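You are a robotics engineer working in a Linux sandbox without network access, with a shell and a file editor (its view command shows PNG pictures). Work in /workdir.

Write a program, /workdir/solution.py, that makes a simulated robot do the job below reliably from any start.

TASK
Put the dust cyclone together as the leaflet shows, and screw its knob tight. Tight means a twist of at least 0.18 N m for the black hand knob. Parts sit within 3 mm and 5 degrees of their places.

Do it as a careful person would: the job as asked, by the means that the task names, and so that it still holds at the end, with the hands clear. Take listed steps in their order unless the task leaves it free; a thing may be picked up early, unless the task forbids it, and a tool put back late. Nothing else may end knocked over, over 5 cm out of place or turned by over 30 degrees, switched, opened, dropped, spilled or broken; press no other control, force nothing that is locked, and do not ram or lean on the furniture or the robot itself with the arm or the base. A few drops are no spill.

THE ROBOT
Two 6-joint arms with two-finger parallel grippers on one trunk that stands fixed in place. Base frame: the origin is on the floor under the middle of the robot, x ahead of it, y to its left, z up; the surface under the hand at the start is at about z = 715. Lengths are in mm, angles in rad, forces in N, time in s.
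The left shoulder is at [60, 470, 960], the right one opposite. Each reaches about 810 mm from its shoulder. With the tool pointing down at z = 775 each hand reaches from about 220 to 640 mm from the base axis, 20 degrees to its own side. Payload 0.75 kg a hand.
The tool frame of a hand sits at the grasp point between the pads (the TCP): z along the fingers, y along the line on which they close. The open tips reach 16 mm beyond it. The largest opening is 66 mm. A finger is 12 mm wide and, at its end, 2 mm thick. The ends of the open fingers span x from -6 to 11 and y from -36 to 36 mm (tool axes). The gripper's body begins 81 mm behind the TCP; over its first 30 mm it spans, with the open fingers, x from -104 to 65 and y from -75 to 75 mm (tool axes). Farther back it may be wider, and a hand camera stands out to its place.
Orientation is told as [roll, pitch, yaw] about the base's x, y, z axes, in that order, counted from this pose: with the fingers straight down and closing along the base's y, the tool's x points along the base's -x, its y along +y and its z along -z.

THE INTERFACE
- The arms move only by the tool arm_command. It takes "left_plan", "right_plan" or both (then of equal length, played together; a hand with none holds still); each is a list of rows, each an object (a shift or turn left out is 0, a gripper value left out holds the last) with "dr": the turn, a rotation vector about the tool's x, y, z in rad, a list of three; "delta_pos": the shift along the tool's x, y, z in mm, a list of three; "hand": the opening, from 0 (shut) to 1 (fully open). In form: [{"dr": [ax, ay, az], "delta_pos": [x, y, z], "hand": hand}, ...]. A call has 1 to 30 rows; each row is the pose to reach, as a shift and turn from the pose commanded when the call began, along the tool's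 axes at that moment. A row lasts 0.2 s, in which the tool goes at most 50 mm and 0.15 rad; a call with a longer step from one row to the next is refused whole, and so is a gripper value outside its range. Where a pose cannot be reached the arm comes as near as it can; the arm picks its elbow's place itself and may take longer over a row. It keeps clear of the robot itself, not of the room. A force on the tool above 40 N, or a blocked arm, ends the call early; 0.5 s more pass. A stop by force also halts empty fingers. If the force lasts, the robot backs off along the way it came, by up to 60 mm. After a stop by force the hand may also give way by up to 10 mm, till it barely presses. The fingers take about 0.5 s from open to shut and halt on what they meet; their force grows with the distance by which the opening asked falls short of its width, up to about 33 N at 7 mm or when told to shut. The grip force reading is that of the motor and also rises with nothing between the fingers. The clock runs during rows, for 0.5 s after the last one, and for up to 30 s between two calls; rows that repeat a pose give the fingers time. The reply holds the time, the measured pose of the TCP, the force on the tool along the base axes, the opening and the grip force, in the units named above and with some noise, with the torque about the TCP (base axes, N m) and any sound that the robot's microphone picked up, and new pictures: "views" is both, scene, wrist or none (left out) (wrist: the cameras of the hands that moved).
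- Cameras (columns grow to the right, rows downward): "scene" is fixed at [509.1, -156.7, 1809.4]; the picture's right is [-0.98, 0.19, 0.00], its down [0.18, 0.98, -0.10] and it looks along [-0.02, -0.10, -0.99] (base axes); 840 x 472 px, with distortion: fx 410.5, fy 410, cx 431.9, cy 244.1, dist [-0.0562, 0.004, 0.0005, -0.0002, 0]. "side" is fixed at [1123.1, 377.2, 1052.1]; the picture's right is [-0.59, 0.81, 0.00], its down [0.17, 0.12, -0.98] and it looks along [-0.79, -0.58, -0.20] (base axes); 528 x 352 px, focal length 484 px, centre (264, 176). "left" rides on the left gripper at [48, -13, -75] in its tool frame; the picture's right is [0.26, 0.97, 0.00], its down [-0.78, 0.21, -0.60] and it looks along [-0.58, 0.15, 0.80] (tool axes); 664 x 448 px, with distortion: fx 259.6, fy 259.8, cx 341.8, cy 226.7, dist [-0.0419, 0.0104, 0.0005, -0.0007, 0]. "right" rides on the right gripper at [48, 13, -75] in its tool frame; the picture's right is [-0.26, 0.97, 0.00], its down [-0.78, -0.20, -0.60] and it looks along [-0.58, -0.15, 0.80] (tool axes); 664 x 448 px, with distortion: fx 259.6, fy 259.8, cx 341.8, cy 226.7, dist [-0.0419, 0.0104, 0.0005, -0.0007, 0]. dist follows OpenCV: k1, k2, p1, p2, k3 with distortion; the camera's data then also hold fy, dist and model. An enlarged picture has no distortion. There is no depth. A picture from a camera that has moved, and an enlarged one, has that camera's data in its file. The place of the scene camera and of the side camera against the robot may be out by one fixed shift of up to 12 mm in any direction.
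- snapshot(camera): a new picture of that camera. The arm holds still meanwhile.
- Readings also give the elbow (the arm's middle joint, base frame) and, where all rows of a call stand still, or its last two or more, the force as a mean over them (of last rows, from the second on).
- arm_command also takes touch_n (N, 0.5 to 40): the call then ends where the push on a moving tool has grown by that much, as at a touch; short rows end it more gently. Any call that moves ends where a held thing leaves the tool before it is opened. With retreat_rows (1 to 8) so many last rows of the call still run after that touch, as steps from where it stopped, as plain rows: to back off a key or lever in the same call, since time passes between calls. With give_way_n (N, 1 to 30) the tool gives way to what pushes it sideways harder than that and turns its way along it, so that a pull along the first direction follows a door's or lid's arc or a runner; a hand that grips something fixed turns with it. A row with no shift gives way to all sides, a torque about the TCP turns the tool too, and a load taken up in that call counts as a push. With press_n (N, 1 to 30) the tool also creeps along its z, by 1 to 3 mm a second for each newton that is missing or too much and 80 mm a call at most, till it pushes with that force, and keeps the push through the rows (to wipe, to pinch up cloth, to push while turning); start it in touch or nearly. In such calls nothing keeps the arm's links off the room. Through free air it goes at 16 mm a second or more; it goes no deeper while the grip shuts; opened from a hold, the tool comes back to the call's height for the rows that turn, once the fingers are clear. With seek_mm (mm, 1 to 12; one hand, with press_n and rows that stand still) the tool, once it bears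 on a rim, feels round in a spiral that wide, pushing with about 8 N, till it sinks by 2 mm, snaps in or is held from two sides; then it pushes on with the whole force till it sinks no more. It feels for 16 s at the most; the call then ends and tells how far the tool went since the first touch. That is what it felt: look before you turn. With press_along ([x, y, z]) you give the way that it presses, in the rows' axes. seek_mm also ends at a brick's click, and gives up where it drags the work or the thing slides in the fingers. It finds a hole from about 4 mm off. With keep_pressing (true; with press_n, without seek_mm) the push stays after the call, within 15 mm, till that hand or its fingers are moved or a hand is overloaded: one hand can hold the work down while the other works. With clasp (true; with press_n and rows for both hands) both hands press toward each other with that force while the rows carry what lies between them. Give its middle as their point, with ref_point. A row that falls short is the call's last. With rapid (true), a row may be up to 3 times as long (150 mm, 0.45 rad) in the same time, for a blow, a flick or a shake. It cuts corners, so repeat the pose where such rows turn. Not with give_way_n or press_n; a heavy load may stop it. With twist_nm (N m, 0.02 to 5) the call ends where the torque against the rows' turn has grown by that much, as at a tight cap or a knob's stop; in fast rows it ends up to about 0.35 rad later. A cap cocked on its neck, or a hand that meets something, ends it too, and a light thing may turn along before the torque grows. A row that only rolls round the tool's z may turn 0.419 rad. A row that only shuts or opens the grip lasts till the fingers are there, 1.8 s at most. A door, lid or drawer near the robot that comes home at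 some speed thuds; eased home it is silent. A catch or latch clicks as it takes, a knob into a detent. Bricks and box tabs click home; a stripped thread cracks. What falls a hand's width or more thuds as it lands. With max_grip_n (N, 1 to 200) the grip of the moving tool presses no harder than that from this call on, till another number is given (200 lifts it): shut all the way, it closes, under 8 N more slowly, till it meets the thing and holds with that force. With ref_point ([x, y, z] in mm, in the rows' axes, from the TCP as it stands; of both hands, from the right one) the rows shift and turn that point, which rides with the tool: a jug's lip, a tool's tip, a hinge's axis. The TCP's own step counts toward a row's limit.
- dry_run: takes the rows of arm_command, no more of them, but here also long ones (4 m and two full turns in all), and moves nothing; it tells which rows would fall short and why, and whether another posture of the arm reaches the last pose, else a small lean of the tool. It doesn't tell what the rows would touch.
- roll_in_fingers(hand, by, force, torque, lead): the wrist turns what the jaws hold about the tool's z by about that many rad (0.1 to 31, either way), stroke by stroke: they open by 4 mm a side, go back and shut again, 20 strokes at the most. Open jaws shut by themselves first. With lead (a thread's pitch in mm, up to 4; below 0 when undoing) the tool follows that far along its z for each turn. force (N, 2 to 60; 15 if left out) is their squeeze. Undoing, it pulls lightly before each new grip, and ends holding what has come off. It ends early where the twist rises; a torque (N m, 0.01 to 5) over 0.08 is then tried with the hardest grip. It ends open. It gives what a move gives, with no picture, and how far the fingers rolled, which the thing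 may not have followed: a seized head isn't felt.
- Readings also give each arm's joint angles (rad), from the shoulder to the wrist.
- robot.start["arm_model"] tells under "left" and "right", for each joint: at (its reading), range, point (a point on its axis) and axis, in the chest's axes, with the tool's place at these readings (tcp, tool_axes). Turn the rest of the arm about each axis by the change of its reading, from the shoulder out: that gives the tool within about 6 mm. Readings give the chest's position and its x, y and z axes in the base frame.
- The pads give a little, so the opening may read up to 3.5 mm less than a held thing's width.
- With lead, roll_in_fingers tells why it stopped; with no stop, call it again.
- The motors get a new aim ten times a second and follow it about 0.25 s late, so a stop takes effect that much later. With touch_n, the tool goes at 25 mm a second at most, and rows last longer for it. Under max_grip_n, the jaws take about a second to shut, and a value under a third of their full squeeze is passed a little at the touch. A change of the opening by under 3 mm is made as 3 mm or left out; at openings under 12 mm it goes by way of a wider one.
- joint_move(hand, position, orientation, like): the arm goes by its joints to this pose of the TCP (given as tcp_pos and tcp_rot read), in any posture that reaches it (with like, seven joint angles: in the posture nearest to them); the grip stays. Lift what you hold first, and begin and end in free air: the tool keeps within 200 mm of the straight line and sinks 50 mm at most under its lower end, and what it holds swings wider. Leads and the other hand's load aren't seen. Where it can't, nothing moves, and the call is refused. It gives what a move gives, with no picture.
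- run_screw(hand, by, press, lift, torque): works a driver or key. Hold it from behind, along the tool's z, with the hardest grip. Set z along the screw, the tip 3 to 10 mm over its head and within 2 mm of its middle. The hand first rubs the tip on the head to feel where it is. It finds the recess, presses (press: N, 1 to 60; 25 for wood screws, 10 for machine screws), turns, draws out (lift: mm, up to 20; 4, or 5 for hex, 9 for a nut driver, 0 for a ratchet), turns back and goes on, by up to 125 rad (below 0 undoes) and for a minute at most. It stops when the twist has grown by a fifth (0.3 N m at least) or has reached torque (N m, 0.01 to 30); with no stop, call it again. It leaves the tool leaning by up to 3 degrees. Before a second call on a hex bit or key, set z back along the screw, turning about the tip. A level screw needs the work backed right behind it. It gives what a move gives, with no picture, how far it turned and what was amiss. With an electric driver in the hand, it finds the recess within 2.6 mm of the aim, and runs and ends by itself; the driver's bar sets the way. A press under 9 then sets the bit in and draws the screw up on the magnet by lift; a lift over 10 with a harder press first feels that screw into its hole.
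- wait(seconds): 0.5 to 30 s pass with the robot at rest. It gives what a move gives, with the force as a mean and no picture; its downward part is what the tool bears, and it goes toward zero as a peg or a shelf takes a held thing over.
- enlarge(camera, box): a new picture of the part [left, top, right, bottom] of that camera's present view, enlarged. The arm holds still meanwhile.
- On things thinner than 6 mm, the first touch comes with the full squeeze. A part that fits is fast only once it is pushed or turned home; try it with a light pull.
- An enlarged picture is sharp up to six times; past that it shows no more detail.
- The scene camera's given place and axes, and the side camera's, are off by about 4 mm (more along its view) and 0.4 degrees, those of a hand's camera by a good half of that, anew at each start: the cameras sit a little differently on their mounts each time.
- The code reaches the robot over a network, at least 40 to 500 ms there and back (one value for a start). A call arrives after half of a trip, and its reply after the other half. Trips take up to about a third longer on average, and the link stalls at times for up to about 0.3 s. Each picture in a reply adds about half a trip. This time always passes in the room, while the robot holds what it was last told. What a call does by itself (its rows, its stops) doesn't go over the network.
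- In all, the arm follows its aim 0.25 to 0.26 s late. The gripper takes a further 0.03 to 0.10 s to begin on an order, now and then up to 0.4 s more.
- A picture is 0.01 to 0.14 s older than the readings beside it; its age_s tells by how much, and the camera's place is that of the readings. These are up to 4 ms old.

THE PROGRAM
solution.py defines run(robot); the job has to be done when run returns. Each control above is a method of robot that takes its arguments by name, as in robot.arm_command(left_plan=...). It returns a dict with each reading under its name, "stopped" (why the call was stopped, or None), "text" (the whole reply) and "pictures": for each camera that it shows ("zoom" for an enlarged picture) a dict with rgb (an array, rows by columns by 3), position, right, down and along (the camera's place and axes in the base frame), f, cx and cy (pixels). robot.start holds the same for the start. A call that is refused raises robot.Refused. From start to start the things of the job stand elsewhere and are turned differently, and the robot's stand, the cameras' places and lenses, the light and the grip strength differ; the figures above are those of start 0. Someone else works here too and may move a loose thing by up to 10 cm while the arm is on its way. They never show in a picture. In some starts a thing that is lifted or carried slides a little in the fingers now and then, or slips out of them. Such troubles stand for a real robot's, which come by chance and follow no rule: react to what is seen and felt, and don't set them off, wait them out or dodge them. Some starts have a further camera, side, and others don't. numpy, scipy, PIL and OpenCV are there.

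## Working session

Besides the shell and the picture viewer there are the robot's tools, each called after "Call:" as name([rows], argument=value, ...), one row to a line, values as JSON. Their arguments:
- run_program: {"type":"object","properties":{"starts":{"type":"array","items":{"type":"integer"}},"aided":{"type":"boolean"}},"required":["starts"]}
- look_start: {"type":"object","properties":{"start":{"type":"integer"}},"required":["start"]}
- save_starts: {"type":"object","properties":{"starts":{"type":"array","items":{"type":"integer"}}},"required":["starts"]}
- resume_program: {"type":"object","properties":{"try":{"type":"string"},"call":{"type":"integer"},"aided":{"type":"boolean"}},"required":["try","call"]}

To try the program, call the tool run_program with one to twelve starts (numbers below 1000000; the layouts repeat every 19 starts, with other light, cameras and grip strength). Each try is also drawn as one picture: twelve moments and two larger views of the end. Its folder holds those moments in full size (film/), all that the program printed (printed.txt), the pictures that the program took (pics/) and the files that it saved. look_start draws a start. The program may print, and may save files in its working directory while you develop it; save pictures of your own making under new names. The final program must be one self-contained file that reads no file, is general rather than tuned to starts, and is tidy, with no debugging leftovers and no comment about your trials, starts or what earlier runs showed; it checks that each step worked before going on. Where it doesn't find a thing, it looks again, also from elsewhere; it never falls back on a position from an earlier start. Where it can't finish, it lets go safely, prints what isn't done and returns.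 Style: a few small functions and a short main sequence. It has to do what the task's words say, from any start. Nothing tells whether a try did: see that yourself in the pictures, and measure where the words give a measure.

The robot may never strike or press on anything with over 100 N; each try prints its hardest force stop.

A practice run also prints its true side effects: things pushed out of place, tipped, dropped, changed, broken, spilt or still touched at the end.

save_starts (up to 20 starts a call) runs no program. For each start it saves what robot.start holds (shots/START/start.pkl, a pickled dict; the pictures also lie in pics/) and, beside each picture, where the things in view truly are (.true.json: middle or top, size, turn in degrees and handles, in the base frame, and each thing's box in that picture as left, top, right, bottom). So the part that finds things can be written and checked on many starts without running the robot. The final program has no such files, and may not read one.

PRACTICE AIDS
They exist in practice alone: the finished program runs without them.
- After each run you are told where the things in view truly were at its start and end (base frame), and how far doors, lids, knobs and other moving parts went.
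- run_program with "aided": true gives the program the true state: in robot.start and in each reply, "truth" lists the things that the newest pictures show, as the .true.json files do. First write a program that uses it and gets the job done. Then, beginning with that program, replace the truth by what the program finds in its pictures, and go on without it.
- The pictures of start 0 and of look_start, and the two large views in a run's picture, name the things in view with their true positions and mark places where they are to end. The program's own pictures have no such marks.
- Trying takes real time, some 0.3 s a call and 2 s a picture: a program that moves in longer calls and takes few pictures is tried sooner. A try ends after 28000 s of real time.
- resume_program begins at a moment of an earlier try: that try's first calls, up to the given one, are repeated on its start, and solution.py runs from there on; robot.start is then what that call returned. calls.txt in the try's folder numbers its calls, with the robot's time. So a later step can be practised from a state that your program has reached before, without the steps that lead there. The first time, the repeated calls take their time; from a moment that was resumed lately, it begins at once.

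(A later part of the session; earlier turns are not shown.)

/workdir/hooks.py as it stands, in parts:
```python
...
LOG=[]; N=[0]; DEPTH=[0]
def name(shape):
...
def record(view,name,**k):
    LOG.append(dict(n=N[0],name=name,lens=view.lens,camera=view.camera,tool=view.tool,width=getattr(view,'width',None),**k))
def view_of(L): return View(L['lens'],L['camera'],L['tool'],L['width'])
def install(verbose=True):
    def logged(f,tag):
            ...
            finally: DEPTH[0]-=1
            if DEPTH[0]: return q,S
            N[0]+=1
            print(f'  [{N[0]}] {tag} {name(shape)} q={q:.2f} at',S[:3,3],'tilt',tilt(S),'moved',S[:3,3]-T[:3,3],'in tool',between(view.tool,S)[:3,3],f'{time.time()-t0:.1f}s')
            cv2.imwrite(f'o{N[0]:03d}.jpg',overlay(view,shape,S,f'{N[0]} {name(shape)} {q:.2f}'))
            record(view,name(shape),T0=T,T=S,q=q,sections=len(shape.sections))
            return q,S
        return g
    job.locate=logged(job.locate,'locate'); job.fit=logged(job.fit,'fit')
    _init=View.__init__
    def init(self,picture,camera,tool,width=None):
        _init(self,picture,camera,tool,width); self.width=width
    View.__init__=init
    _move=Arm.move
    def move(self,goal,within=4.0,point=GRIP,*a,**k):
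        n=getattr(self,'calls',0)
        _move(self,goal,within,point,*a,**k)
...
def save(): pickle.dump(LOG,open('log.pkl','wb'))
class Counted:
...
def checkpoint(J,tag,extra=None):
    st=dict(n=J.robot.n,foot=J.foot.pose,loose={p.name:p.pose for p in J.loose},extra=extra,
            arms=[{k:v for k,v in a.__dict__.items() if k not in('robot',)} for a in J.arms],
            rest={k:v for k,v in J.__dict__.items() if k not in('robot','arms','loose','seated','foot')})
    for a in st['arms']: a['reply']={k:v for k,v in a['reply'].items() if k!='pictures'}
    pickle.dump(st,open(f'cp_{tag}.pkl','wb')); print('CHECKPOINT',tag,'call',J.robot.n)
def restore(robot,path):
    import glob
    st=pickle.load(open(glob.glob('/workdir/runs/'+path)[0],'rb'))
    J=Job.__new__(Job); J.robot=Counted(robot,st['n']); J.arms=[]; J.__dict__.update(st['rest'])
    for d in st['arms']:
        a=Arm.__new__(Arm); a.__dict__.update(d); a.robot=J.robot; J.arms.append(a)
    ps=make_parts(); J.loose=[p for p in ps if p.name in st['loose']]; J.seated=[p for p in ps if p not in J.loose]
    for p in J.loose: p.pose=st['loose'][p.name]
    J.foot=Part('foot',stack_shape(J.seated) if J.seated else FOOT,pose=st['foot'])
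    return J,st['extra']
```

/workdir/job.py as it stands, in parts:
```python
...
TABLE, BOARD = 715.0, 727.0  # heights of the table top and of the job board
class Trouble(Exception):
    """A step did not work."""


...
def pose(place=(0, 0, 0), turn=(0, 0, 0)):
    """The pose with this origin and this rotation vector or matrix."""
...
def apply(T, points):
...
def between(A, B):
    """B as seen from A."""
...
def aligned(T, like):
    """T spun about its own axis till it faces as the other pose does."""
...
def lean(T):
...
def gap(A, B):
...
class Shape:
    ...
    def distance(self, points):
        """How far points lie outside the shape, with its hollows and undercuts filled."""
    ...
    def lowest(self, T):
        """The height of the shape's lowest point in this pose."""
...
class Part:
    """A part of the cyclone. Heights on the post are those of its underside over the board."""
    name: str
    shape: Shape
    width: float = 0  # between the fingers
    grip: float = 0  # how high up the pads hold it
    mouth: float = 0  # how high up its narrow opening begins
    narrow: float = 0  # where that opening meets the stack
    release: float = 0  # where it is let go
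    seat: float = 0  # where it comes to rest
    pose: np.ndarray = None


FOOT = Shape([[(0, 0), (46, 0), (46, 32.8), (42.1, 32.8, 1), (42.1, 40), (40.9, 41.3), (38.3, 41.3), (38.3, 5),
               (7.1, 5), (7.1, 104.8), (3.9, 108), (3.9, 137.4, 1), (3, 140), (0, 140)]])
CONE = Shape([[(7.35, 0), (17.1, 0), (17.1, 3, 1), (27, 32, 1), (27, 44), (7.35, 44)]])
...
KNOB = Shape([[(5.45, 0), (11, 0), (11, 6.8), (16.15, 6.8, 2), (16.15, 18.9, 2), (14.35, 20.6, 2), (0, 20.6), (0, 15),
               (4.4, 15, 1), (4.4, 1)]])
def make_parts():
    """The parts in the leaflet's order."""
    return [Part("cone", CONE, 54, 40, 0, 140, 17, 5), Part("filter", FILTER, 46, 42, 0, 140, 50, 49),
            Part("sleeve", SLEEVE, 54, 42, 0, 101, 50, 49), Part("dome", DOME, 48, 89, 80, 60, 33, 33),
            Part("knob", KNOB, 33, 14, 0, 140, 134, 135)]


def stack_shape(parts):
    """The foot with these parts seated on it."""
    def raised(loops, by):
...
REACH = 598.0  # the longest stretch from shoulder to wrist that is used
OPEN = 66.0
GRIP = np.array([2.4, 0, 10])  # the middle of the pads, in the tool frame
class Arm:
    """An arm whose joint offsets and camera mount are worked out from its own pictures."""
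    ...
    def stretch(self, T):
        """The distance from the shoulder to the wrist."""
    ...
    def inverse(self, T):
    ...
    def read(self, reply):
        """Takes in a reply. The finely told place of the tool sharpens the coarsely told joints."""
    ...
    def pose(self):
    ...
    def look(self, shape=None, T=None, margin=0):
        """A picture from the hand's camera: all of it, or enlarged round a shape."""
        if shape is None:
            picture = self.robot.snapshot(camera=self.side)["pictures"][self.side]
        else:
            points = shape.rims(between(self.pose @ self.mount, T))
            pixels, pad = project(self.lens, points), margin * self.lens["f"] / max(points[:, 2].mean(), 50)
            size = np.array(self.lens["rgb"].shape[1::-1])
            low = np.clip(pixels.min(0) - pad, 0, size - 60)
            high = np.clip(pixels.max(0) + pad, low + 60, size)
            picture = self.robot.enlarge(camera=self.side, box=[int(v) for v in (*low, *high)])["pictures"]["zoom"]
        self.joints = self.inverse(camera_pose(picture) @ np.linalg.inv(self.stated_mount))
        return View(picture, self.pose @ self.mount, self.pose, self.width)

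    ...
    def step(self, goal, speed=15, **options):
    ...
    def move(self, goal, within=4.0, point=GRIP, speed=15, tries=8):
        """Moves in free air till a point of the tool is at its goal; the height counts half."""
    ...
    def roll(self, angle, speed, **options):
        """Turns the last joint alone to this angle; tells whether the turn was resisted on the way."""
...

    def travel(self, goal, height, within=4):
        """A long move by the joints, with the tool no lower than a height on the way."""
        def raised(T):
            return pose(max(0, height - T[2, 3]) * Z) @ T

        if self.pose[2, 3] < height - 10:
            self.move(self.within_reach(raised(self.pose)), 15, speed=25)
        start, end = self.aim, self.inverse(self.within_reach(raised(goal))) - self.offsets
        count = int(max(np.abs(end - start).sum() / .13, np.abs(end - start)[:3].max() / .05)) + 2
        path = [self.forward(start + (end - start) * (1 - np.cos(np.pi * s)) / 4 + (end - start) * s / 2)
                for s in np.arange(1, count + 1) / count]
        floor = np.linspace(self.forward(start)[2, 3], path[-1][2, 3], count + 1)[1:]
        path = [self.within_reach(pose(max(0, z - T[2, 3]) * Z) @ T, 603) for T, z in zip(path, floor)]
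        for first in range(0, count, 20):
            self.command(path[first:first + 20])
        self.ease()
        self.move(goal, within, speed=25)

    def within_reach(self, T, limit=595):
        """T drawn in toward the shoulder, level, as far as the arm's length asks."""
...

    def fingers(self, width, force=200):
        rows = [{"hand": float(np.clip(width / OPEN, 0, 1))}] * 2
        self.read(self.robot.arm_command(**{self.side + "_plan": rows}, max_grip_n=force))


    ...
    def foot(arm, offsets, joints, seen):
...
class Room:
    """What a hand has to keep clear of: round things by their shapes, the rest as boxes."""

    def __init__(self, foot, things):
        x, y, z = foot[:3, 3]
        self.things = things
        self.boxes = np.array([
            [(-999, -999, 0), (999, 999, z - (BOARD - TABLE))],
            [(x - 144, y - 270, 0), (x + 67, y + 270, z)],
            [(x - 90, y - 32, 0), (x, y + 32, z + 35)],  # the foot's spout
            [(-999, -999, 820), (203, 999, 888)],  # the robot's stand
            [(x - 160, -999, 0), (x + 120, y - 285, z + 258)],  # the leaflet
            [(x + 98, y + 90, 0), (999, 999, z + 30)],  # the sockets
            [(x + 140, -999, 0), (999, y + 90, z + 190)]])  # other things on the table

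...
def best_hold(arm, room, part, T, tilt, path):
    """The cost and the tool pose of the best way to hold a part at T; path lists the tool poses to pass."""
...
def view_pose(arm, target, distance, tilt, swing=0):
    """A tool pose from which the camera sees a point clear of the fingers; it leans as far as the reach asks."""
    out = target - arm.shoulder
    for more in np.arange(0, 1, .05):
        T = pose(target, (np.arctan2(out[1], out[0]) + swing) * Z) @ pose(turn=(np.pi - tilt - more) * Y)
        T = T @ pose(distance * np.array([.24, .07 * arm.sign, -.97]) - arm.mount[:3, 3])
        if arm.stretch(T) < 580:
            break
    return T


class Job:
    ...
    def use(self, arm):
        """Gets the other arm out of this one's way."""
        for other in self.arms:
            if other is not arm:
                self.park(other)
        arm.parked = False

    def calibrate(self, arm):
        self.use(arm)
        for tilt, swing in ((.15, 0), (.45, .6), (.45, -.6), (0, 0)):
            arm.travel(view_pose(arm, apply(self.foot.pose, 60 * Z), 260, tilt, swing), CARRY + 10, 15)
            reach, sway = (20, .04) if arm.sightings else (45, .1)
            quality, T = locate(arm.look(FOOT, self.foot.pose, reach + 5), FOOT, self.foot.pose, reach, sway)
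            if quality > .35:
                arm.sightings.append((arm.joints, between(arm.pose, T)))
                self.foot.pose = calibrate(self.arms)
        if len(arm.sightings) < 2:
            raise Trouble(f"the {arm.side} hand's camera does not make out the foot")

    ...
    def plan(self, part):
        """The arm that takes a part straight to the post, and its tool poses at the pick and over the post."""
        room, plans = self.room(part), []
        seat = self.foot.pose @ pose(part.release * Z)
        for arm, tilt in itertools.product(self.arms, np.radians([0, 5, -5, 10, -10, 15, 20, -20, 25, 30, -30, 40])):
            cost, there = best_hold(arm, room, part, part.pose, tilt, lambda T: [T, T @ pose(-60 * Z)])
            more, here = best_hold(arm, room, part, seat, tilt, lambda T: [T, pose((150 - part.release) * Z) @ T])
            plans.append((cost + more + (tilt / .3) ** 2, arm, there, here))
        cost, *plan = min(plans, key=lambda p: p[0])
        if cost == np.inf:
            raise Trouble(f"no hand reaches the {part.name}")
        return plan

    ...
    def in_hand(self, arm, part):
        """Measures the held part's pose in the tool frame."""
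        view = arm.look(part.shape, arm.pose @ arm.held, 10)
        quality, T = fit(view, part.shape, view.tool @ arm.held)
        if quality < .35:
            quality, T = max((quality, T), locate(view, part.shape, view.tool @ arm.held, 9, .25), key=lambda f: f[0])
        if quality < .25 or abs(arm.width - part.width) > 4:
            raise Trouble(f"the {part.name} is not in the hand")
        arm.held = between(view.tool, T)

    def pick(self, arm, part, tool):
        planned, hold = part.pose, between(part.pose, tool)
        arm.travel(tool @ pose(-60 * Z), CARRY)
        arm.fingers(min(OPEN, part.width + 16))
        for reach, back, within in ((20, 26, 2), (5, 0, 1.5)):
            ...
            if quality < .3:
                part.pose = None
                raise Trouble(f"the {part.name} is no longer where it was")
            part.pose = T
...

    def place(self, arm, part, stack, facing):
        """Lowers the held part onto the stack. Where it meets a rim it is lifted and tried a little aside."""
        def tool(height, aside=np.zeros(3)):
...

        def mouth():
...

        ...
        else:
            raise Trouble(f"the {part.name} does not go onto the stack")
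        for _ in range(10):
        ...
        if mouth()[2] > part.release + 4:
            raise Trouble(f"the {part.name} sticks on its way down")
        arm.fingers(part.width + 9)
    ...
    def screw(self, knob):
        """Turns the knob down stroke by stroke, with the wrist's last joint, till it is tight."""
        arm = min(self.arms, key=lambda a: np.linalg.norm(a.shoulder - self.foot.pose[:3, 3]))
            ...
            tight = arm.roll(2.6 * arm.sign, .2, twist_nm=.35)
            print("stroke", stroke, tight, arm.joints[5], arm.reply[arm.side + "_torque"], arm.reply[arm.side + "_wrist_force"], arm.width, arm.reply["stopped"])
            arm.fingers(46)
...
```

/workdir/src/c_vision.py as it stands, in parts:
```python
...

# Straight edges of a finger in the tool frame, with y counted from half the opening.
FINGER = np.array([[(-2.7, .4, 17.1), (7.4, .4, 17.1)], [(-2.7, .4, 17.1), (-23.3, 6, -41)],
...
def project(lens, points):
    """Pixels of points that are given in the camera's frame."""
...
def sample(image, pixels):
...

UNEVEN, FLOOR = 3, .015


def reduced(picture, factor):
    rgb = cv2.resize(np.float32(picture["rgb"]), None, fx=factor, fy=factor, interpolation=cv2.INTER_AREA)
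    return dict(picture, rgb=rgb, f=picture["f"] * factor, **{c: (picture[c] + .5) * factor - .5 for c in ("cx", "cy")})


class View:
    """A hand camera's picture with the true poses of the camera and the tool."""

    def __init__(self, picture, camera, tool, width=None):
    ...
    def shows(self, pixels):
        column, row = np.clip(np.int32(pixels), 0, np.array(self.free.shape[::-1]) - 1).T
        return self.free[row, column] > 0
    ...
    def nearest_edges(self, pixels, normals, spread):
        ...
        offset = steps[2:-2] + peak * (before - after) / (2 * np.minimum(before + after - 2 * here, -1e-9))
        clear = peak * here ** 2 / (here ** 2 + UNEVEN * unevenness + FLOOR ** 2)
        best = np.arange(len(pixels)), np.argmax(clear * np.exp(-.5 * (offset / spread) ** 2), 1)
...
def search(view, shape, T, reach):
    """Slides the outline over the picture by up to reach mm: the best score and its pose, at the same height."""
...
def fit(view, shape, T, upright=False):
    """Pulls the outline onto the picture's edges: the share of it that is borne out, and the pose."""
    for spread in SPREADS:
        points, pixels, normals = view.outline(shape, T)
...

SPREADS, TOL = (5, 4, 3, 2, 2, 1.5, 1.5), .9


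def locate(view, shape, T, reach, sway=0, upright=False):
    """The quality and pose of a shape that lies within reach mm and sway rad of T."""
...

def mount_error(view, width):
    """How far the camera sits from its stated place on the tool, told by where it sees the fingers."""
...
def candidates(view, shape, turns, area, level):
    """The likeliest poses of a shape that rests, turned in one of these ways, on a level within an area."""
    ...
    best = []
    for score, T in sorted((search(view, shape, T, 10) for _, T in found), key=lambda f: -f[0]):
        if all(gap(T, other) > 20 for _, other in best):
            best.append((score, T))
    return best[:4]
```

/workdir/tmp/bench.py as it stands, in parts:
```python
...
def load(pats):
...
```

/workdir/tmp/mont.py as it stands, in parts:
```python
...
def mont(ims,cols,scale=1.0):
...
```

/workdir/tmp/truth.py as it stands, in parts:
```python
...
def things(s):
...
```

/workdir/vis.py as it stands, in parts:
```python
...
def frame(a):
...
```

```bash
cd /workdir; python3 - <<'EOF'
def sub(path,a,b):
    s=open(path).read(); assert s.count(a)==1,(path,a,s.count(a)); open(path,'w').write(s.replace(a,b))
V='src/c_vision.py'
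s=open(V).read()
a=s.index('UNEVEN, FLOOR = '); b=s.index('class View:')
s=s[:a]+'''def reduced(picture, factor):
    """An enlarged picture made smaller by a factor."""
    rgb = cv2.resize(np.float32(picture["rgb"]), None, fx=factor, fy=factor, interpolation=cv2.INTER_AREA)
    middle = {c: (picture[c] + .5) * factor - .5 for c in ("cx", "cy")}
    return dict(picture, rgb=rgb, f=picture["f"] * factor, **middle)


'''+s[b:]
s=s.replace('UNEVEN * unevenness + FLOOR ** 2','3 * unevenness + .015 ** 2').replace('SPREADS, TOL = (5, 4, 3, 2, 2, 1.5, 1.5), .9\n\n\n','').replace('in SPREADS:','in (5, 4, 3, 2, 2, 1.5, 1.5):').replace('/ TOL)','/ .9)')
s=s.replace('np.clip(np.int32(pixels), 0, np.array(self.free.shape[::-1]) - 1).T','np.int32(np.clip(pixels, 0, np.array(self.free.shape[::-1]) - 1)).T')
s=s.replace('''    for score, T in sorted((search(view, shape, T, 10) for _, T in found), key=lambda f: -f[0]):
        if all(gap(T, other) > 20 for _, other in best):
            best.append((score, T))
    return best[:4]''','''    for _, T in sorted((search(view, shape, T, 10) for _, T in found), key=lambda f: -f[0]):
        if all(gap(T, other) > 20 for other in best):
            best.append(T)
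    return best[:4]''')
s=s.replace('''def mount_error(''','''def recognise(view, shape, T, reach):
    """As locate, but a shape that only half fits is also tried leaning."""
    found = locate(view, shape, T, reach)
    if .3 < found[0] < SURE:
        found = max(found, locate(view, shape, T, reach, .4), key=lambda f: f[0])
    return found


def mount_error(''')
s=s.replace('''# Straight edges of a finger''','''SEEN, SURE = .52, .62  # the shares of an outline that have to be borne out

# Straight edges of a finger''')
open(V,'w').write(s)
sub('src/d_arm.py','''            picture = self.robot.enlarge(camera=self.side, box=[int(v) for v in (*low, *high)])["pictures"]["zoom"]
''','''            picture = self.robot.enlarge(camera=self.side, box=[int(v) for v in (*low, *high)])["pictures"]["zoom"]
            picture = reduced(picture, min(1, 4 * depth / picture["f"]))
''')
sub('src/d_arm.py','''            pixels, pad = project(self.lens, points), margin * self.lens["f"] / max(points[:, 2].mean(), 50)
''','''            depth = max(points[:, 2].mean(), 50)
            pixels, pad = project(self.lens, points), margin * self.lens["f"] / depth
''')
sub('src/b_shapes.py','Part("cone", CONE, 54, 40, 0, 140, 17, 5)','Part("cone", CONE, 54, 40, 0, 140, 18, 5.5)')
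EOF
cat > src/f_job.py <<'EOF'


# ---------------------------------------------------------------- the job

CARRY = BOARD + 185  # the height at which a part's underside, or an empty hand, travels
STANDING = [np.zeros(3)]
FALLEN = [tilt * np.array([np.cos(a), np.sin(a), 0]) for tilt, count in ((.5, 6), (1.4, 16), (np.pi, 1))
          for a in np.linspace(0, 2 * np.pi, count, False)]


def view_pose(arm, target, distance, tilt, swing=0):
    """A tool pose from which the camera sees a point clear of the fingers; it leans as far as the reach asks."""
    out = target - arm.shoulder
    for more in np.arange(0, 1, .05):
        T = pose(target, (np.arctan2(out[1], out[0]) + swing) * Z) @ pose(turn=(np.pi - tilt - more) * Y)
        T = T @ pose(distance * np.array([.24, .07 * arm.sign, -.97]) - arm.mount[:3, 3])
        if arm.stretch(T) < 580:
            break
    return T


def approach(arm, T):
    """The poses that a hand passes on its way to and from a grip."""
    return [T, T @ pose(-60 * Z)] + [arm.within_reach(pose(up * Z) @ T, 570) for up in (70, 140)]


class Job:
    def __init__(self, robot):
        self.arms = [Arm(robot, "left"), Arm(robot, "right")]
        self.loose, self.seated, self.foot = make_parts(), [], Part("foot", FOOT)
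        self.middle = np.array([400, 0, BOARD])  # of the work place; the foot's place once that is known

    def park(self, arm):
        if not arm.parked:
            arm.travel(pose(arm.shoulder + [330, arm.sign * 90, 110]) @ pose(turn=np.pi * Y), CARRY + 70, 30)
            arm.parked = True

    def use(self, arm):
        """Gets the other arm out of this one's way."""
        for other in self.arms:
            if other is not arm:
                self.park(other)
        arm.parked = False

    # finding things

    def look_down(self, target):
        """The arm on that side, and its wide view of a place."""
        arm = self.arms[int(target[1] < self.middle[1])]
        self.use(arm)
        target = self.middle + np.clip(target - self.middle, [-130, -170, 0], [90, 230, 0])
        tilt = np.clip((target[0] - 300) / 380 - .24, -.3, .3)
        arm.travel(view_pose(arm, target, 380, tilt, -.5 * arm.sign), CARRY, 30)
        return arm, arm.look()

    def spot(self, arm, view, part, turns):
        """The pose of a part, if it shows in this wide view and an enlarged one bears it out."""
        x, y, level = self.middle
        slack = 5 if arm.sightings else 40
        for T in candidates(view, part.shape, turns, [(x - 190, x + 140), (y - 300, y + 360)], level):
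            close = arm.look(part.shape, T, 20)
            quality, T = locate(close, part.shape, T, 12, .1) if part is self.foot else recognise(close, part.shape, T, 12)
            if quality > part.seen and abs(part.shape.lowest(T) - level + 6) < 6 + slack:
                return T

    def find(self, parts):
        """Looks for parts from one place after another: first as standing, then as fallen over."""
        places = [part.pose[:3, 3] for part in parts if part.pose is not None]
        places += [self.middle + [x, y, 0] for y in (-110, 130) for x in (-60, 30)]
        places += [self.middle + [x, y, 0] for x, y in ((-130, 230), (90, 230), (90, -40), (-130, -170))]
        missing = list(parts)
        for turns, some in ((STANDING, places[:-4]), (FALLEN + STANDING, places)):
            for place in some:
                arm, view = self.look_down(place)
                for part in list(missing):
                    T = self.spot(arm, view, part, turns)
                    if T is not None:
                        part.pose, part.lost = T, False
                        missing.remove(part)
                if not missing:
                    return
        raise Failure("not found: " + ", ".join(part.name for part in missing))

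    def calibrate(self, arm):
        """Views the foot from several sides to learn where the arm truly is."""
        self.use(arm)
        for tilt, swing in ((.15, 0), (.45, .6), (.45, -.6), (0, 0), (.3, .3), (.3, -.3)):
            arm.travel(view_pose(arm, apply(self.foot.pose, 60 * Z), 260, tilt, swing), CARRY + 10, 15)
            reach, sway = (20, .04) if arm.sightings else (55, .1)
            quality, T = locate(arm.look(FOOT, self.foot.pose, reach + 5), FOOT, self.foot.pose, reach, sway)
            if quality > SEEN:
                arm.sightings.append((arm.joints, between(arm.pose, T)))
                self.foot.pose = calibrate(self.arms)
                self.middle = self.foot.pose[:3, 3]
            if len(arm.sightings) == 4:
                break
        if len(arm.sightings) < 2:
            raise Failure(f"the {arm.side} hand's camera does not make out the foot")

    def sight_stack(self, arm):
        """Takes the stack's place as this arm sees it in its present posture, which cancels the arm's errors."""
        T = pose(self.foot.pose[:3, 3])
        view = arm.look(self.foot.shape, T, 14)
        quality, T = locate(view, self.foot.shape, T, 8, upright=True)
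        if quality < self.foot.seen:
            self.foot.lost = True
            raise Trouble("the foot is no longer where it was")
        self.foot.pose = T
        return view

    def is_seated(self, arm, part):
        """Looks at the stack, if need be twice. A part that sits askew on it gets that pose."""
        for again in (False, True):
            if again:
                arm.travel(view_pose(arm, apply(self.foot.pose, 90 * Z), 220, .3), CARRY + 10, 15)
            view = self.sight_stack(arm)
            seat = self.foot.pose @ pose(part.seat * Z)
            quality, T = locate(view, part.shape, seat, 4)
            if quality > SEEN - .05 and gap(T, seat) < 3.5 and lean(T) < .07:
                return True
        quality, part.pose = max((recognise(view, part.shape, pose(up * Z) @ seat, 12) for up in range(10, 110, 22)),
                                 key=lambda f: f[0])
        part.lost = quality < SEEN
        return False

    def in_hand(self, arm, part):
        """Measures the held part's pose in the tool frame."""
        view = arm.look(part.shape, arm.pose @ arm.held, 16)
        found = locate(view, part.shape, view.tool @ arm.held, 4)
        if found[0] < SURE:
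            found = max(found, locate(view, part.shape, view.tool @ arm.held, 14, .3), key=lambda f: f[0])
        if found[0] < SEEN - .1 or not arm.holds(part):
            raise Trouble(f"the {part.name} does not sit in the hand")
        arm.held = between(view.tool, found[1])

    # planning

    def room(self, without):
        return Room(self.middle, [(p.shape, p.pose) for p in self.loose + [self.foot] if p is not without])

    def plan(self, part):
        """The arm for a part and its tool poses at the pick and on the post; the last is None if the part has to be
        set down and gripped anew first."""
        room, direct, by_stages = self.room(part), [], []
        seat = self.foot.pose @ pose(part.release * Z)
        for arm, tilt in itertools.product(self.arms, np.radians([5, -5, 15, 25, *range(-100, 140, 10)])):
            cost, there = best_hold(arm, room, part, part.pose, tilt, lambda T: approach(arm, T))
            by_stages.append((cost + (tilt / .5 - .2) ** 2, arm, there, None))
            if -.55 < tilt < .72:
                more, here = best_hold(arm, room, part, seat, tilt, lambda T: [T, pose((150 - part.release) * Z) @ T])
                direct.append((cost + more + (tilt / .3) ** 2, arm, there, here))
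        for plans, limit in ((direct, 12), (by_stages, np.inf)):
            cost, *plan = min(plans, key=lambda p: p[0])
            if cost < limit:
                return plan
        raise Failure(f"no hand reaches the {part.name}")

    def free_place(self, arm, part):
        """A tool pose that stands the held part on a free place of the board, as near upright as it can."""
        room, plans = self.room(part), []
        tilt = np.arctan2(-arm.held[0, 2], -arm.held[2, 2])
        for x, y in itertools.product((-105, -65, -25, 15), (-215, -165, -115, 115, 165, 215)):
            T = pose(self.middle + [x, y, 0])
            space = min(shape.distance(between(S, T)[:3, 3] + 10 * Z) for shape, S in room.things) - part.shape.radius
            for lean_ in np.unique(np.clip(tilt, [-1, -.85, -.6], [1, .85, .6])) if space > 15 else ():
                cost, tool = best_hold(arm, room, part, T, lean_, lambda S: approach(arm, S))
                plans.append((cost + 10 * abs(tilt - lean_) + 30 / space + np.exp((250 - T[0, 3]) / 15), tool))
        cost, tool = min(plans, key=lambda p: p[0], default=(np.inf, None))
        if cost == np.inf:
            raise Failure(f"there is no free place for the {part.name}")
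        return pose((self.middle[2] - part.shape.lowest(tool @ arm.held)) * Z) @ tool

    # handling

    def pick(self, arm, part, tool):
        planned, hold = part.pose, between(part.pose, tool)
        arm.travel(tool @ pose(-60 * Z), CARRY)
        arm.fingers(part.width + 16)
        for reach, back, within in ((15, 26, 2), (5, 0, 1.5)):
            quality, T = recognise(arm.look(part.shape, part.pose, reach + 8), part.shape, part.pose, reach)
            if quality < SEEN - .05:
                part.lost = True
                raise Trouble(f"the {part.name} is no longer where it was")
            part.pose = T
            if np.linalg.norm(T[:3, 2] - planned[:3, 2]) > .15:
                raise Trouble(f"the {part.name} lies otherwise than it seemed")
            arm.move(aligned(T, planned) @ hold @ pose(-back * Z), within, speed=8)
        arm.fingers(0, 25)
        arm.held, part.lost = between(arm.pose, part.pose), True
        if not arm.holds(part):
            arm.held = None
            raise Trouble(f"the fingers missed the {part.name}")
        arm.step(pose(40 * Z) @ arm.pose, 10)

    def release(self, arm, part, rise):
        arm.fingers(part.width + 9)
        arm.held = None
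        arm.step(arm.within_reach(pose(rise * Z) @ arm.pose, REACH + 2), 10)
        arm.fingers(OPEN)

    def set_down(self, arm, part):
        tool = self.free_place(arm, part)
        arm.travel(pose(25 * Z) @ tool, CARRY + part.shape.height + 10)
        arm.move(pose(6 * Z) @ tool, 2, speed=6)
        arm.step(pose(-1 * Z) @ tool, 3)
        part.pose, part.lost = pose(np.r_[apply(tool @ arm.held, np.zeros(3))[:2], self.middle[2]]), False
        self.release(arm, part, 50)

    def place(self, arm, part, facing):
        """Lowers the held part onto the stack. Where it meets a rim it is lifted and tried a little aside."""
        def tool(height, aside=np.zeros(3)):
            return aligned(self.foot.pose @ pose(height * Z + aside), facing @ arm.held) @ np.linalg.inv(arm.held)

        def mouth():
            return apply(between(self.foot.pose, arm.pose @ arm.held), part.mouth * Z) - part.mouth * Z

        self.in_hand(arm, part)
        arm.travel(arm.within_reach(tool(165), REACH), tool(CARRY - BOARD)[2, 3])
        self.in_hand(arm, part)
        stray = np.zeros(3)
        for k in range(12):
            aside = .55 * np.sqrt(max(k - 1, 0)) * np.array([np.cos(2.4 * k), np.sin(2.4 * k), 0])
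            arm.move(tool(part.narrow + 5, aside - stray), .8, apply(arm.held, part.mouth * Z), 8, 10)
            print("hover", mouth())
            arm.step(tool(part.narrow - 6, aside - stray), 3)
            landed = mouth()
            if landed[2] > part.narrow - 4:
                arm.step(tool(part.narrow - 7, aside), 3)
            self.in_hand(arm, part)
            print("peck", k, aside, landed, mouth())
            if mouth()[2] < part.narrow - 3:
                break
            stray += .5 * (landed - aside) * [1, 1, 0]
        else:
            raise Trouble(f"the {part.name} does not go onto the stack")
        for _ in range(10):
            if mouth()[2] < part.release + 2.5:
                break
            arm.step(tool(max(mouth()[2] - 25, part.release), aside), 6)
            print("down", mouth())
        self.in_hand(arm, part)
        print("end", mouth())
        if mouth()[2] > part.release + 10:
            raise Trouble(f"the {part.name} sticks on its way down")
        self.release(arm, part, max(25, 150 - part.release - part.grip))

    def let_go(self, arm, part):
        """After a mishap: puts down what the hand still holds, and draws the open hand up."""
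        if arm.held is not None and arm.holds(part):
            arm.rise(arm.pose[2, 3] + self.middle[2] + 165 - part.shape.lowest(arm.pose @ arm.held))
            self.set_down(arm, part)
        elif arm.held is not None:
            part.pose, arm.held = arm.pose @ arm.held, None
        arm.fingers(OPEN)
        arm.rise(CARRY)

    def install(self, part):
        """Takes a part to its seat, starting afresh after each mishap."""
        arm = self.arms[0]
        for _ in range(8):
            try:
                for thing in (self.foot, part):
                    if thing.lost:
                        self.find([thing])
                arm, there, here = self.plan(part)
                print(part.name, arm.side, np.degrees([lean(there), lean(here) if here is not None else 0]))
                self.use(arm)
                if here is None:
                    self.pick(arm, part, there)
                    self.set_down(arm, part)
                    continue
                arm.travel(pose((max(part.narrow + 5, 160 - part.grip) - part.release) * Z) @ here, CARRY)
                self.sight_stack(arm)
                self.pick(arm, part, there)
                self.place(arm, part, here)
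                if self.is_seated(arm, part):
                    self.loose.remove(part)
                    self.seated.append(part)
                    self.foot.shape = stack_shape(self.seated[:4])
                    self.foot.seen = .3
                    return
                print(f"the {part.name} does not sit in its place")
            except Trouble as trouble:
                print(trouble)
                self.let_go(arm, part)
        raise Failure(f"the {part.name} is not in its place")

    def screw(self, knob):
        """Turns the knob down stroke by stroke, with the wrist's last joint, till it is tight."""
        arm = min(self.arms, key=lambda a: np.linalg.norm(a.shoulder - self.foot.pose[:3, 3]))
        out = self.foot.pose[:3, 3] - arm.shoulder
        knob.pose = self.foot.pose @ pose(knob.seat * Z)

        def tool(height):
            for tilt in np.arange(0, .5, .005):
                T = pose(np.r_[knob.pose[:2, 3], height], np.arctan2(out[1], out[0]) * Z)
                T = T @ pose(turn=(np.pi - tilt) * Y) @ pose(-GRIP[2] * Z)
                if arm.stretch(T) < REACH + 2:
                    break
            return T

        def look():
            quality, T = locate(arm.look(KNOB, knob.pose, 14), KNOB, knob.pose, 6)
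            if quality > SEEN:
                knob.pose = T

        self.use(arm)
        level = self.foot.pose[2, 3] + 140
        arm.travel(tool(level + 35), CARRY)
        self.sight_stack(arm)
        arm.fingers(46)
        look()
        level = self.foot.pose[2, 3] + 142
        print("lean", np.degrees(lean(tool(level))))
        arm.move(tool(level), 1)
        for stroke in range(16):
            look()
            if np.linalg.norm((apply(arm.pose, GRIP[2] * Z) - apply(tool(level), GRIP[2] * Z)) * [1, 1, .5]) > 1.2:
                arm.move(aligned(tool(level), arm.pose), .8, GRIP[2] * Z)
            arm.roll(-2.6 * arm.sign, .4)
            look()
            arm.fingers(0, 20)
            tight = arm.roll(2.6 * arm.sign, .2, twist_nm=.35)
            print("stroke", stroke, tight, between(self.foot.pose, knob.pose)[:3, 3], "j", round(arm.joints[5], 2), arm.reply[arm.side + "_torque"], arm.reply[arm.side + "_wrist_force"], arm.width, arm.reply["stopped"])
            arm.fingers(46)
            if tight:
                break
        look()
        print("knob at", between(self.foot.pose, knob.pose)[:3, 3])
        arm.step(arm.within_reach(pose(30 * Z) @ arm.pose), 10)
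EOF
python3 - <<'EOF'
def sub(path,a,b):
    s=open(path).read(); assert s.count(a)==1,(path,a,s.count(a)); open(path,'w').write(s.replace(a,b))
sub('/workdir/src/a_geometry.py','''    """A step did not work."""
''','''    """A step did not work and may be tried again."""


class Failure(Exception):
    """The job cannot be finished."""
''')
sub('/workdir/src/b_shapes.py','''    pose: np.ndarray = None
''','''    seen: float = .52  # the share of its outline that a picture has to bear out
    pose: np.ndarray = None  # where it was last known to be
    lost: bool = True
''')
sub('/workdir/src/d_arm.py','''        if self.pose[2, 3] < height - 10:
            self.move(self.within_reach(raised(self.pose)), 15, speed=25)
''','''        self.rise(height)
''')
sub('/workdir/src/d_arm.py','''    def travel(self''','''    def rise(self, height):
        if self.pose[2, 3] < height - 10:
            self.move(self.within_reach(pose((height - self.pose[2, 3]) * Z) @ self.pose), 15, speed=20)

    def travel(self''')
sub('/workdir/src/d_arm.py','''    def fingers(self''','''    def holds(self, part):
        return abs(self.width - part.width) < 4

    def fingers(self''')
sub('/workdir/src/e_plan.py','''    def __init__(self, foot, things):
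        x, y, z = foot[:3, 3]
''','''    def __init__(self, middle, things):
        x, y, z = middle
''')
sub('/workdir/hooks.py',"job.locate=logged(job.locate,'locate'); job.fit=logged(job.fit,'fit')","job.locate=logged(job.locate,'locate'); job.recognise=logged(job.recognise,'recog')\n    _cand=job.candidates\n    def candidates(view,shape,turns,*a):\n        t0=time.time(); C=_cand(view,shape,turns,*a); print('  candidates',name(shape),len(turns),[T[:3,3].round().tolist() for T in C],f'{time.time()-t0:.1f}s')\n        if not any(L['lens'] is view.lens for L in LOG[-30:]): record(view,'survey',foot=pose((a[0][0][0]+190,a[0][1][0]+300,a[1])))\n        return C\n    job.candidates=candidates")
sub('/workdir/hooks.py',"n=J.robot.n,foot=J.foot.pose,","n=J.robot.n,foot=J.foot.pose,seen=J.foot.seen,")
sub('/workdir/hooks.py',"for p in J.loose: p.pose=st['loose'][p.name]","for p in J.loose: p.pose=st['loose'][p.name]; p.lost=False")
sub('/workdir/hooks.py',"J.foot=Part('foot',stack_shape(J.seated) if J.seated else FOOT,pose=st['foot'])","J.foot=Part('foot',stack_shape(J.seated[:4]) if J.seated else FOOT,pose=st['foot'],seen=st['seen'],lost=False)")
sub('/workdir/hooks.py',"    LOG.append(dict(n=N[0],name=name,lens=view.lens,","    if view.lens['rgb'].dtype!=np.uint8: view.lens['rgb']=np.uint8(view.lens['rgb']+.5)\n    LOG.append(dict(n=N[0],name=name,lens=view.lens,")
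sub('/workdir/hooks.py',"print('CHECKPOINT',tag,'call',J.robot.n)","print('CHECKPOINT',tag,'call',J.robot.n,'t',max(a.reply['clock'] for a in J.arms))")
sub('/workdir/hooks.py',"J=Job.__new__(Job); J.robot=Counted(robot,st['n']); J.arms=[]; J.__dict__.update(st['rest'])","J=Job.__new__(Job); J.arms=[]; J.__dict__.update(st['rest']); J.robot=Counted(robot,st['n'])")
EOF
cat > dev.py <<'EOF'
import sys,os,time,traceback; sys.path.insert(0,'/workdir')
import hooks
from job import *
def run(robot):
    sys.stdout=open('out.txt','w',buffering=1)
    hooks.install()
    R=hooks.Counted(robot); J=Job(R); J.robot=R
    try:
        J.find([J.foot])
        for arm in J.arms[::-1]: J.calibrate(arm)
        J.find(J.loose)
        for p in list(J.loose):
            hooks.checkpoint(J,p.name)
            J.install(p)
        hooks.checkpoint(J,'screw')
        J.screw(p)
        for arm in J.arms: J.park(arm)
    except Exception as e:
        traceback.print_exc(file=sys.stdout); print(repr(e),file=sys.__stdout__)
    finally: hooks.save()
EOF
cp dev.py solution.py; python3 build.py; cat > tmp/plantest.py <<'EOF'
import sys,pickle,time; sys.path.insert(0,'/workdir'); sys.path.insert(0,'/workdir/tmp')
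from job import *
from truth import things
class R: pass
np.set_printoptions(suppress=True,precision=0)
LEAN={(9,'cone'):(73,0),(13,'cone'):(73,85),(11,'cone'):(25,0),(14,'filter'):(25,0),(16,'knob'):(90,0),(18,'knob'):(13,0)}
for s in [int(a) for a in sys.argv[1:]] or range(19):
    r=R(); r.start=pickle.load(open(f'shots/{s}/start.pkl','rb')); J=Job(r); th=things(s)
    J.foot.pose=pose(np.r_[np.add(th['foot']['centre'][:2],[19.5,0]),BOARD]); J.middle=J.foot.pose[:3,3]
    for p in J.loose:
        t,a=np.radians(LEAN.get((s,p.name),(0,0)))
        p.pose=pose(th[p.name]['centre'],t*np.array([-np.sin(a),np.cos(a),0]))@pose(-p.shape.height/2*Z)
    out=[]; t0=time.time()
    for p in list(J.loose):
        try:
            arm,there,here=J.plan(p)
            if here is None:
                arm.held=between(there,p.pose); T=J.free_place(arm,p); out.append(f'{p.name}:RELAY {arm.side[0]} pick lean {180-np.degrees(lean(there)):.0f} to {T[:3,3]} lean {180-np.degrees(lean(T)):.0f} residual {np.degrees(lean(T@arm.held)):.0f} q{arm.inverse(T)*57.3}')
                p.pose=pose(np.r_[(T@arm.held)[:2,3],BOARD]); arm,there,here=J.plan(p)
            out.append(f'{p.name[:3]}:{arm.side[0]} {180-np.degrees(lean(there)):.0f}/{180-np.degrees(lean(here)):.0f}')
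        except Failure as e: out.append(p.name+':'+str(e))
        J.loose.remove(p); J.seated.append(p); J.foot.shape=stack_shape(J.seated)
    print(s,out,f'{time.time()-t0:.1f}')
EOF
python3 tmp/plantest.py
```

```text
0 ['con:r 15/15', 'fil:l 5/5', 'sle:l 20/20', 'dom:r 20/20', 'kno:l 5/5'] 3.6
1 ['con:l 5/5', 'fil:l 10/10', 'sle:l 15/15', 'dom:r 20/20', 'kno:l 5/5'] 3.7
2 ['con:l 15/15', 'fil:l 15/15', 'sle:r 20/20', 'dom:r 10/10', 'kno:l 15/15'] 3.7
3 ['con:l 20/20', 'fil:l 20/20', 'sle:r 10/10', 'dom:r 10/10', 'kno:r 0/0'] 3.5
4 ['con:r 5/5', 'fil:l 40/40', 'sle:r 0/0', 'dom:r 5/5', 'kno:r 15/15'] 3.8
5 ['con:l 0/0', 'fil:l 30/30', 'sle:r 20/20', 'dom:r 10/10', 'kno:l 5/5'] 3.4
6 ['con:l 15/15', 'fil:l 15/15', 'sle:r 25/25', 'dom:r 30/30', 'kno:l 15/15'] 3.8
7 ['con:l 0/0', 'fil:l 0/0', 'sle:r 20/20', 'dom:r 15/15', 'kno:l 0/0'] 3.7
8 ['con:r 15/15', 'fil:r 5/5', 'sle:r 0/0', 'dom:r 10/10', 'kno:l 30/30'] 3.6
9 ['cone:RELAY l pick lean 29 to [452. 200. 775.] lean 50 residual 0 q[  17.   54.   74.   46.   81. -133.]', 'con:l 25/25', 'fil:l 25/25', 'sle:r 15/15', 'dom:r 20/20', 'kno:l 20/20'] 4.9
10 ['con:l 40/40', 'fil:r 20/20', 'sle:r 5/5', 'dom:r 0/0', 'kno:l 40/40'] 3.9
11 ['cone:RELAY l pick lean 16 to [327.  96. 773.] lean 40 residual 0 q[42. 53. 70. 30. 85. 41.]', 'con:r 15/15', 'fil:l 15/15', 'sle:r 10/10', 'dom:r 15/15', 'kno:l 15/15'] 4.8
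12 ['con:r 10/10', 'fil:l 25/25', 'sle:r 15/15', 'dom:r 5/5', 'kno:l 25/25'] 4.2
13 ['con:l 53/20', 'fil:l 20/20', 'sle:r 0/0', 'dom:r 5/5', 'kno:l 15/15'] 3.8
14 ['con:l 25/25', 'fil:l 0/25', 'sle:r 0/0', 'dom:r 10/10', 'kno:l 25/25'] 3.5
15 ['con:r 5/5', 'fil:l 15/15', 'sle:r 0/0', 'dom:r 10/10', 'kno:r 15/15'] 3.6
16 ['con:r 30/30', 'fil:l 30/30', 'sle:r 10/10', 'dom:r 10/10', 'knob:RELAY l pick lean 20 to [491. 152. 752.] lean 57 residual 53 q[  18.   60.   72.   63.   70. -127.]', 'kno:l 30/30'] 5.4
17 ['con:l 10/10', 'fil:l 10/10', 'sle:r 5/5', 'dom:r 10/10', 'kno:l 10/10'] 3.8
18 ['con:l 5/5', 'fil:l 5/5', 'sle:l 5/5', 'dom:r 20/20', 'knob:no hand reaches the knob'] 3.8
```

```bash
cd /workdir/tmp; cat > ob.py <<'EOF'
from bench import *
from mont import mont
D=[L for L in load(['020_start17','020_start5']) if L['name']=='survey']
ims=[]
for z in (-12,0,15):
  for L in (D[1],D[2],D[7]):
    v=View(L['lens'],L['camera'],L['tool'],L['width']); F=L['foot'][:3,3]
    xs,ys=np.meshgrid(np.arange(40,220,.4),np.arange(60,320,.4),indexing='ij')
    im=np.uint8(sample(v.rgb,v.pixels(F+np.stack([xs,ys,0*xs+z],-1))))[...,::-1].copy()
    for x in range(50,220,25): cv2.line(im,(0,int((x-40)/.4)),(700,int((x-40)/.4)),(0,255,0),1); cv2.putText(im,str(x),(0,int((x-40)/.4)),0,.5,(0,255,255),1)
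    for y in range(100,320,50): cv2.line(im,(int((y-60)/.4),0),(int((y-60)/.4),500),(0,255,0),1); cv2.putText(im,str(y),(int((y-60)/.4),15),0,.5,(0,255,255),1)
    ims.append(im); print(z,L['camera'][:3,3]-F)
cv2.imwrite('a.png',mont(ims,3,.9))
EOF
python3 ob.py; python3 - <<'EOF'
import sys; sys.path.insert(0,'/workdir/tmp')
from truth import things
for s in (0,3,17):
    T=things(s); f=T['foot']['centre']
    for k,t in T.items():
        if k not in('cone','filter','sleeve','dome','knob') and 'crumb' not in k: print(s,k,[t['centre'][0]-f[0]-19.5,t['centre'][1]-f[1],t['centre'][2]],t.get('size'),t.get('yaw'))
EOF
```

```text
-12 [-180.43  185.5   315.7 ]
-12 [-241.42  276.1   316.34]
-12 [-179.11  185.51  314.26]
0 [-180.43  185.5   315.7 ]
0 [-241.42  276.1   316.34]
0 [-179.11  185.51  314.26]
15 [-180.43  185.5   315.7 ]
15 [-241.42  276.1   316.34]
15 [-179.11  185.51  314.26]
0 foot [-19.5, 0.0, 797.0] [92.0, 131.0, 140.0] -90.0
0 grey job board [-38.5, 0.0, 729.0] [540.0, 210.0, 28.0] -90.0
0 cyclone leaflet [-51.5, -539.0, 848.0] [420.0, 193.0, 265.0] -90.0
0 hand vacuum cord [152.5, -305.0, 721.0] None None
3 foot [-19.5, 0.0, 797.0] [92.0, 131.0, 140.0] -90.0
3 grey job board [-38.5, 0.0, 729.0] [540.0, 210.0, 28.0] -90.0
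3 hand vacuum switch [337.5, -330.0, 864.0] None None
3 cyclone leaflet [-35.5, -526.0, 848.0] [420.0, 193.0, 265.0] -89.0
3 hand vacuum cord [152.5, -305.0, 721.0] None None
3 silver hand vacuum [260.5, -323.0, 797.0] [125.0, 164.0, 215.0] 85.0
3 dust cup release button [338.5, -304.0, 826.0] None None
3 yellow desk fan [324.5, -532.0, 862.0] [280.0, 295.0, 132.0] 89.0
3 fan rotor [340.5, -532.0, 870.0] None None
3 black hand vacuum plug [171.5, -30.0, 734.0] [36.0, 38.0, 39.0] -25.0
17 foot [-19.5, 0.0, 797.0] [92.0, 131.0, 140.0] -90.0
17 grey job board [-38.5, 0.0, 729.0] [540.0, 210.0, 28.0] -90.0
17 black hand vacuum plug [171.5, -30.0, 734.0] [36.0, 38.0, 39.0] -25.0
17 hand vacuum cord [152.5, -305.0, 721.0] None None
17 steel parts dish [276.5, 245.0, 723.0] [85.0, 65.0, 16.0] 94.0
```

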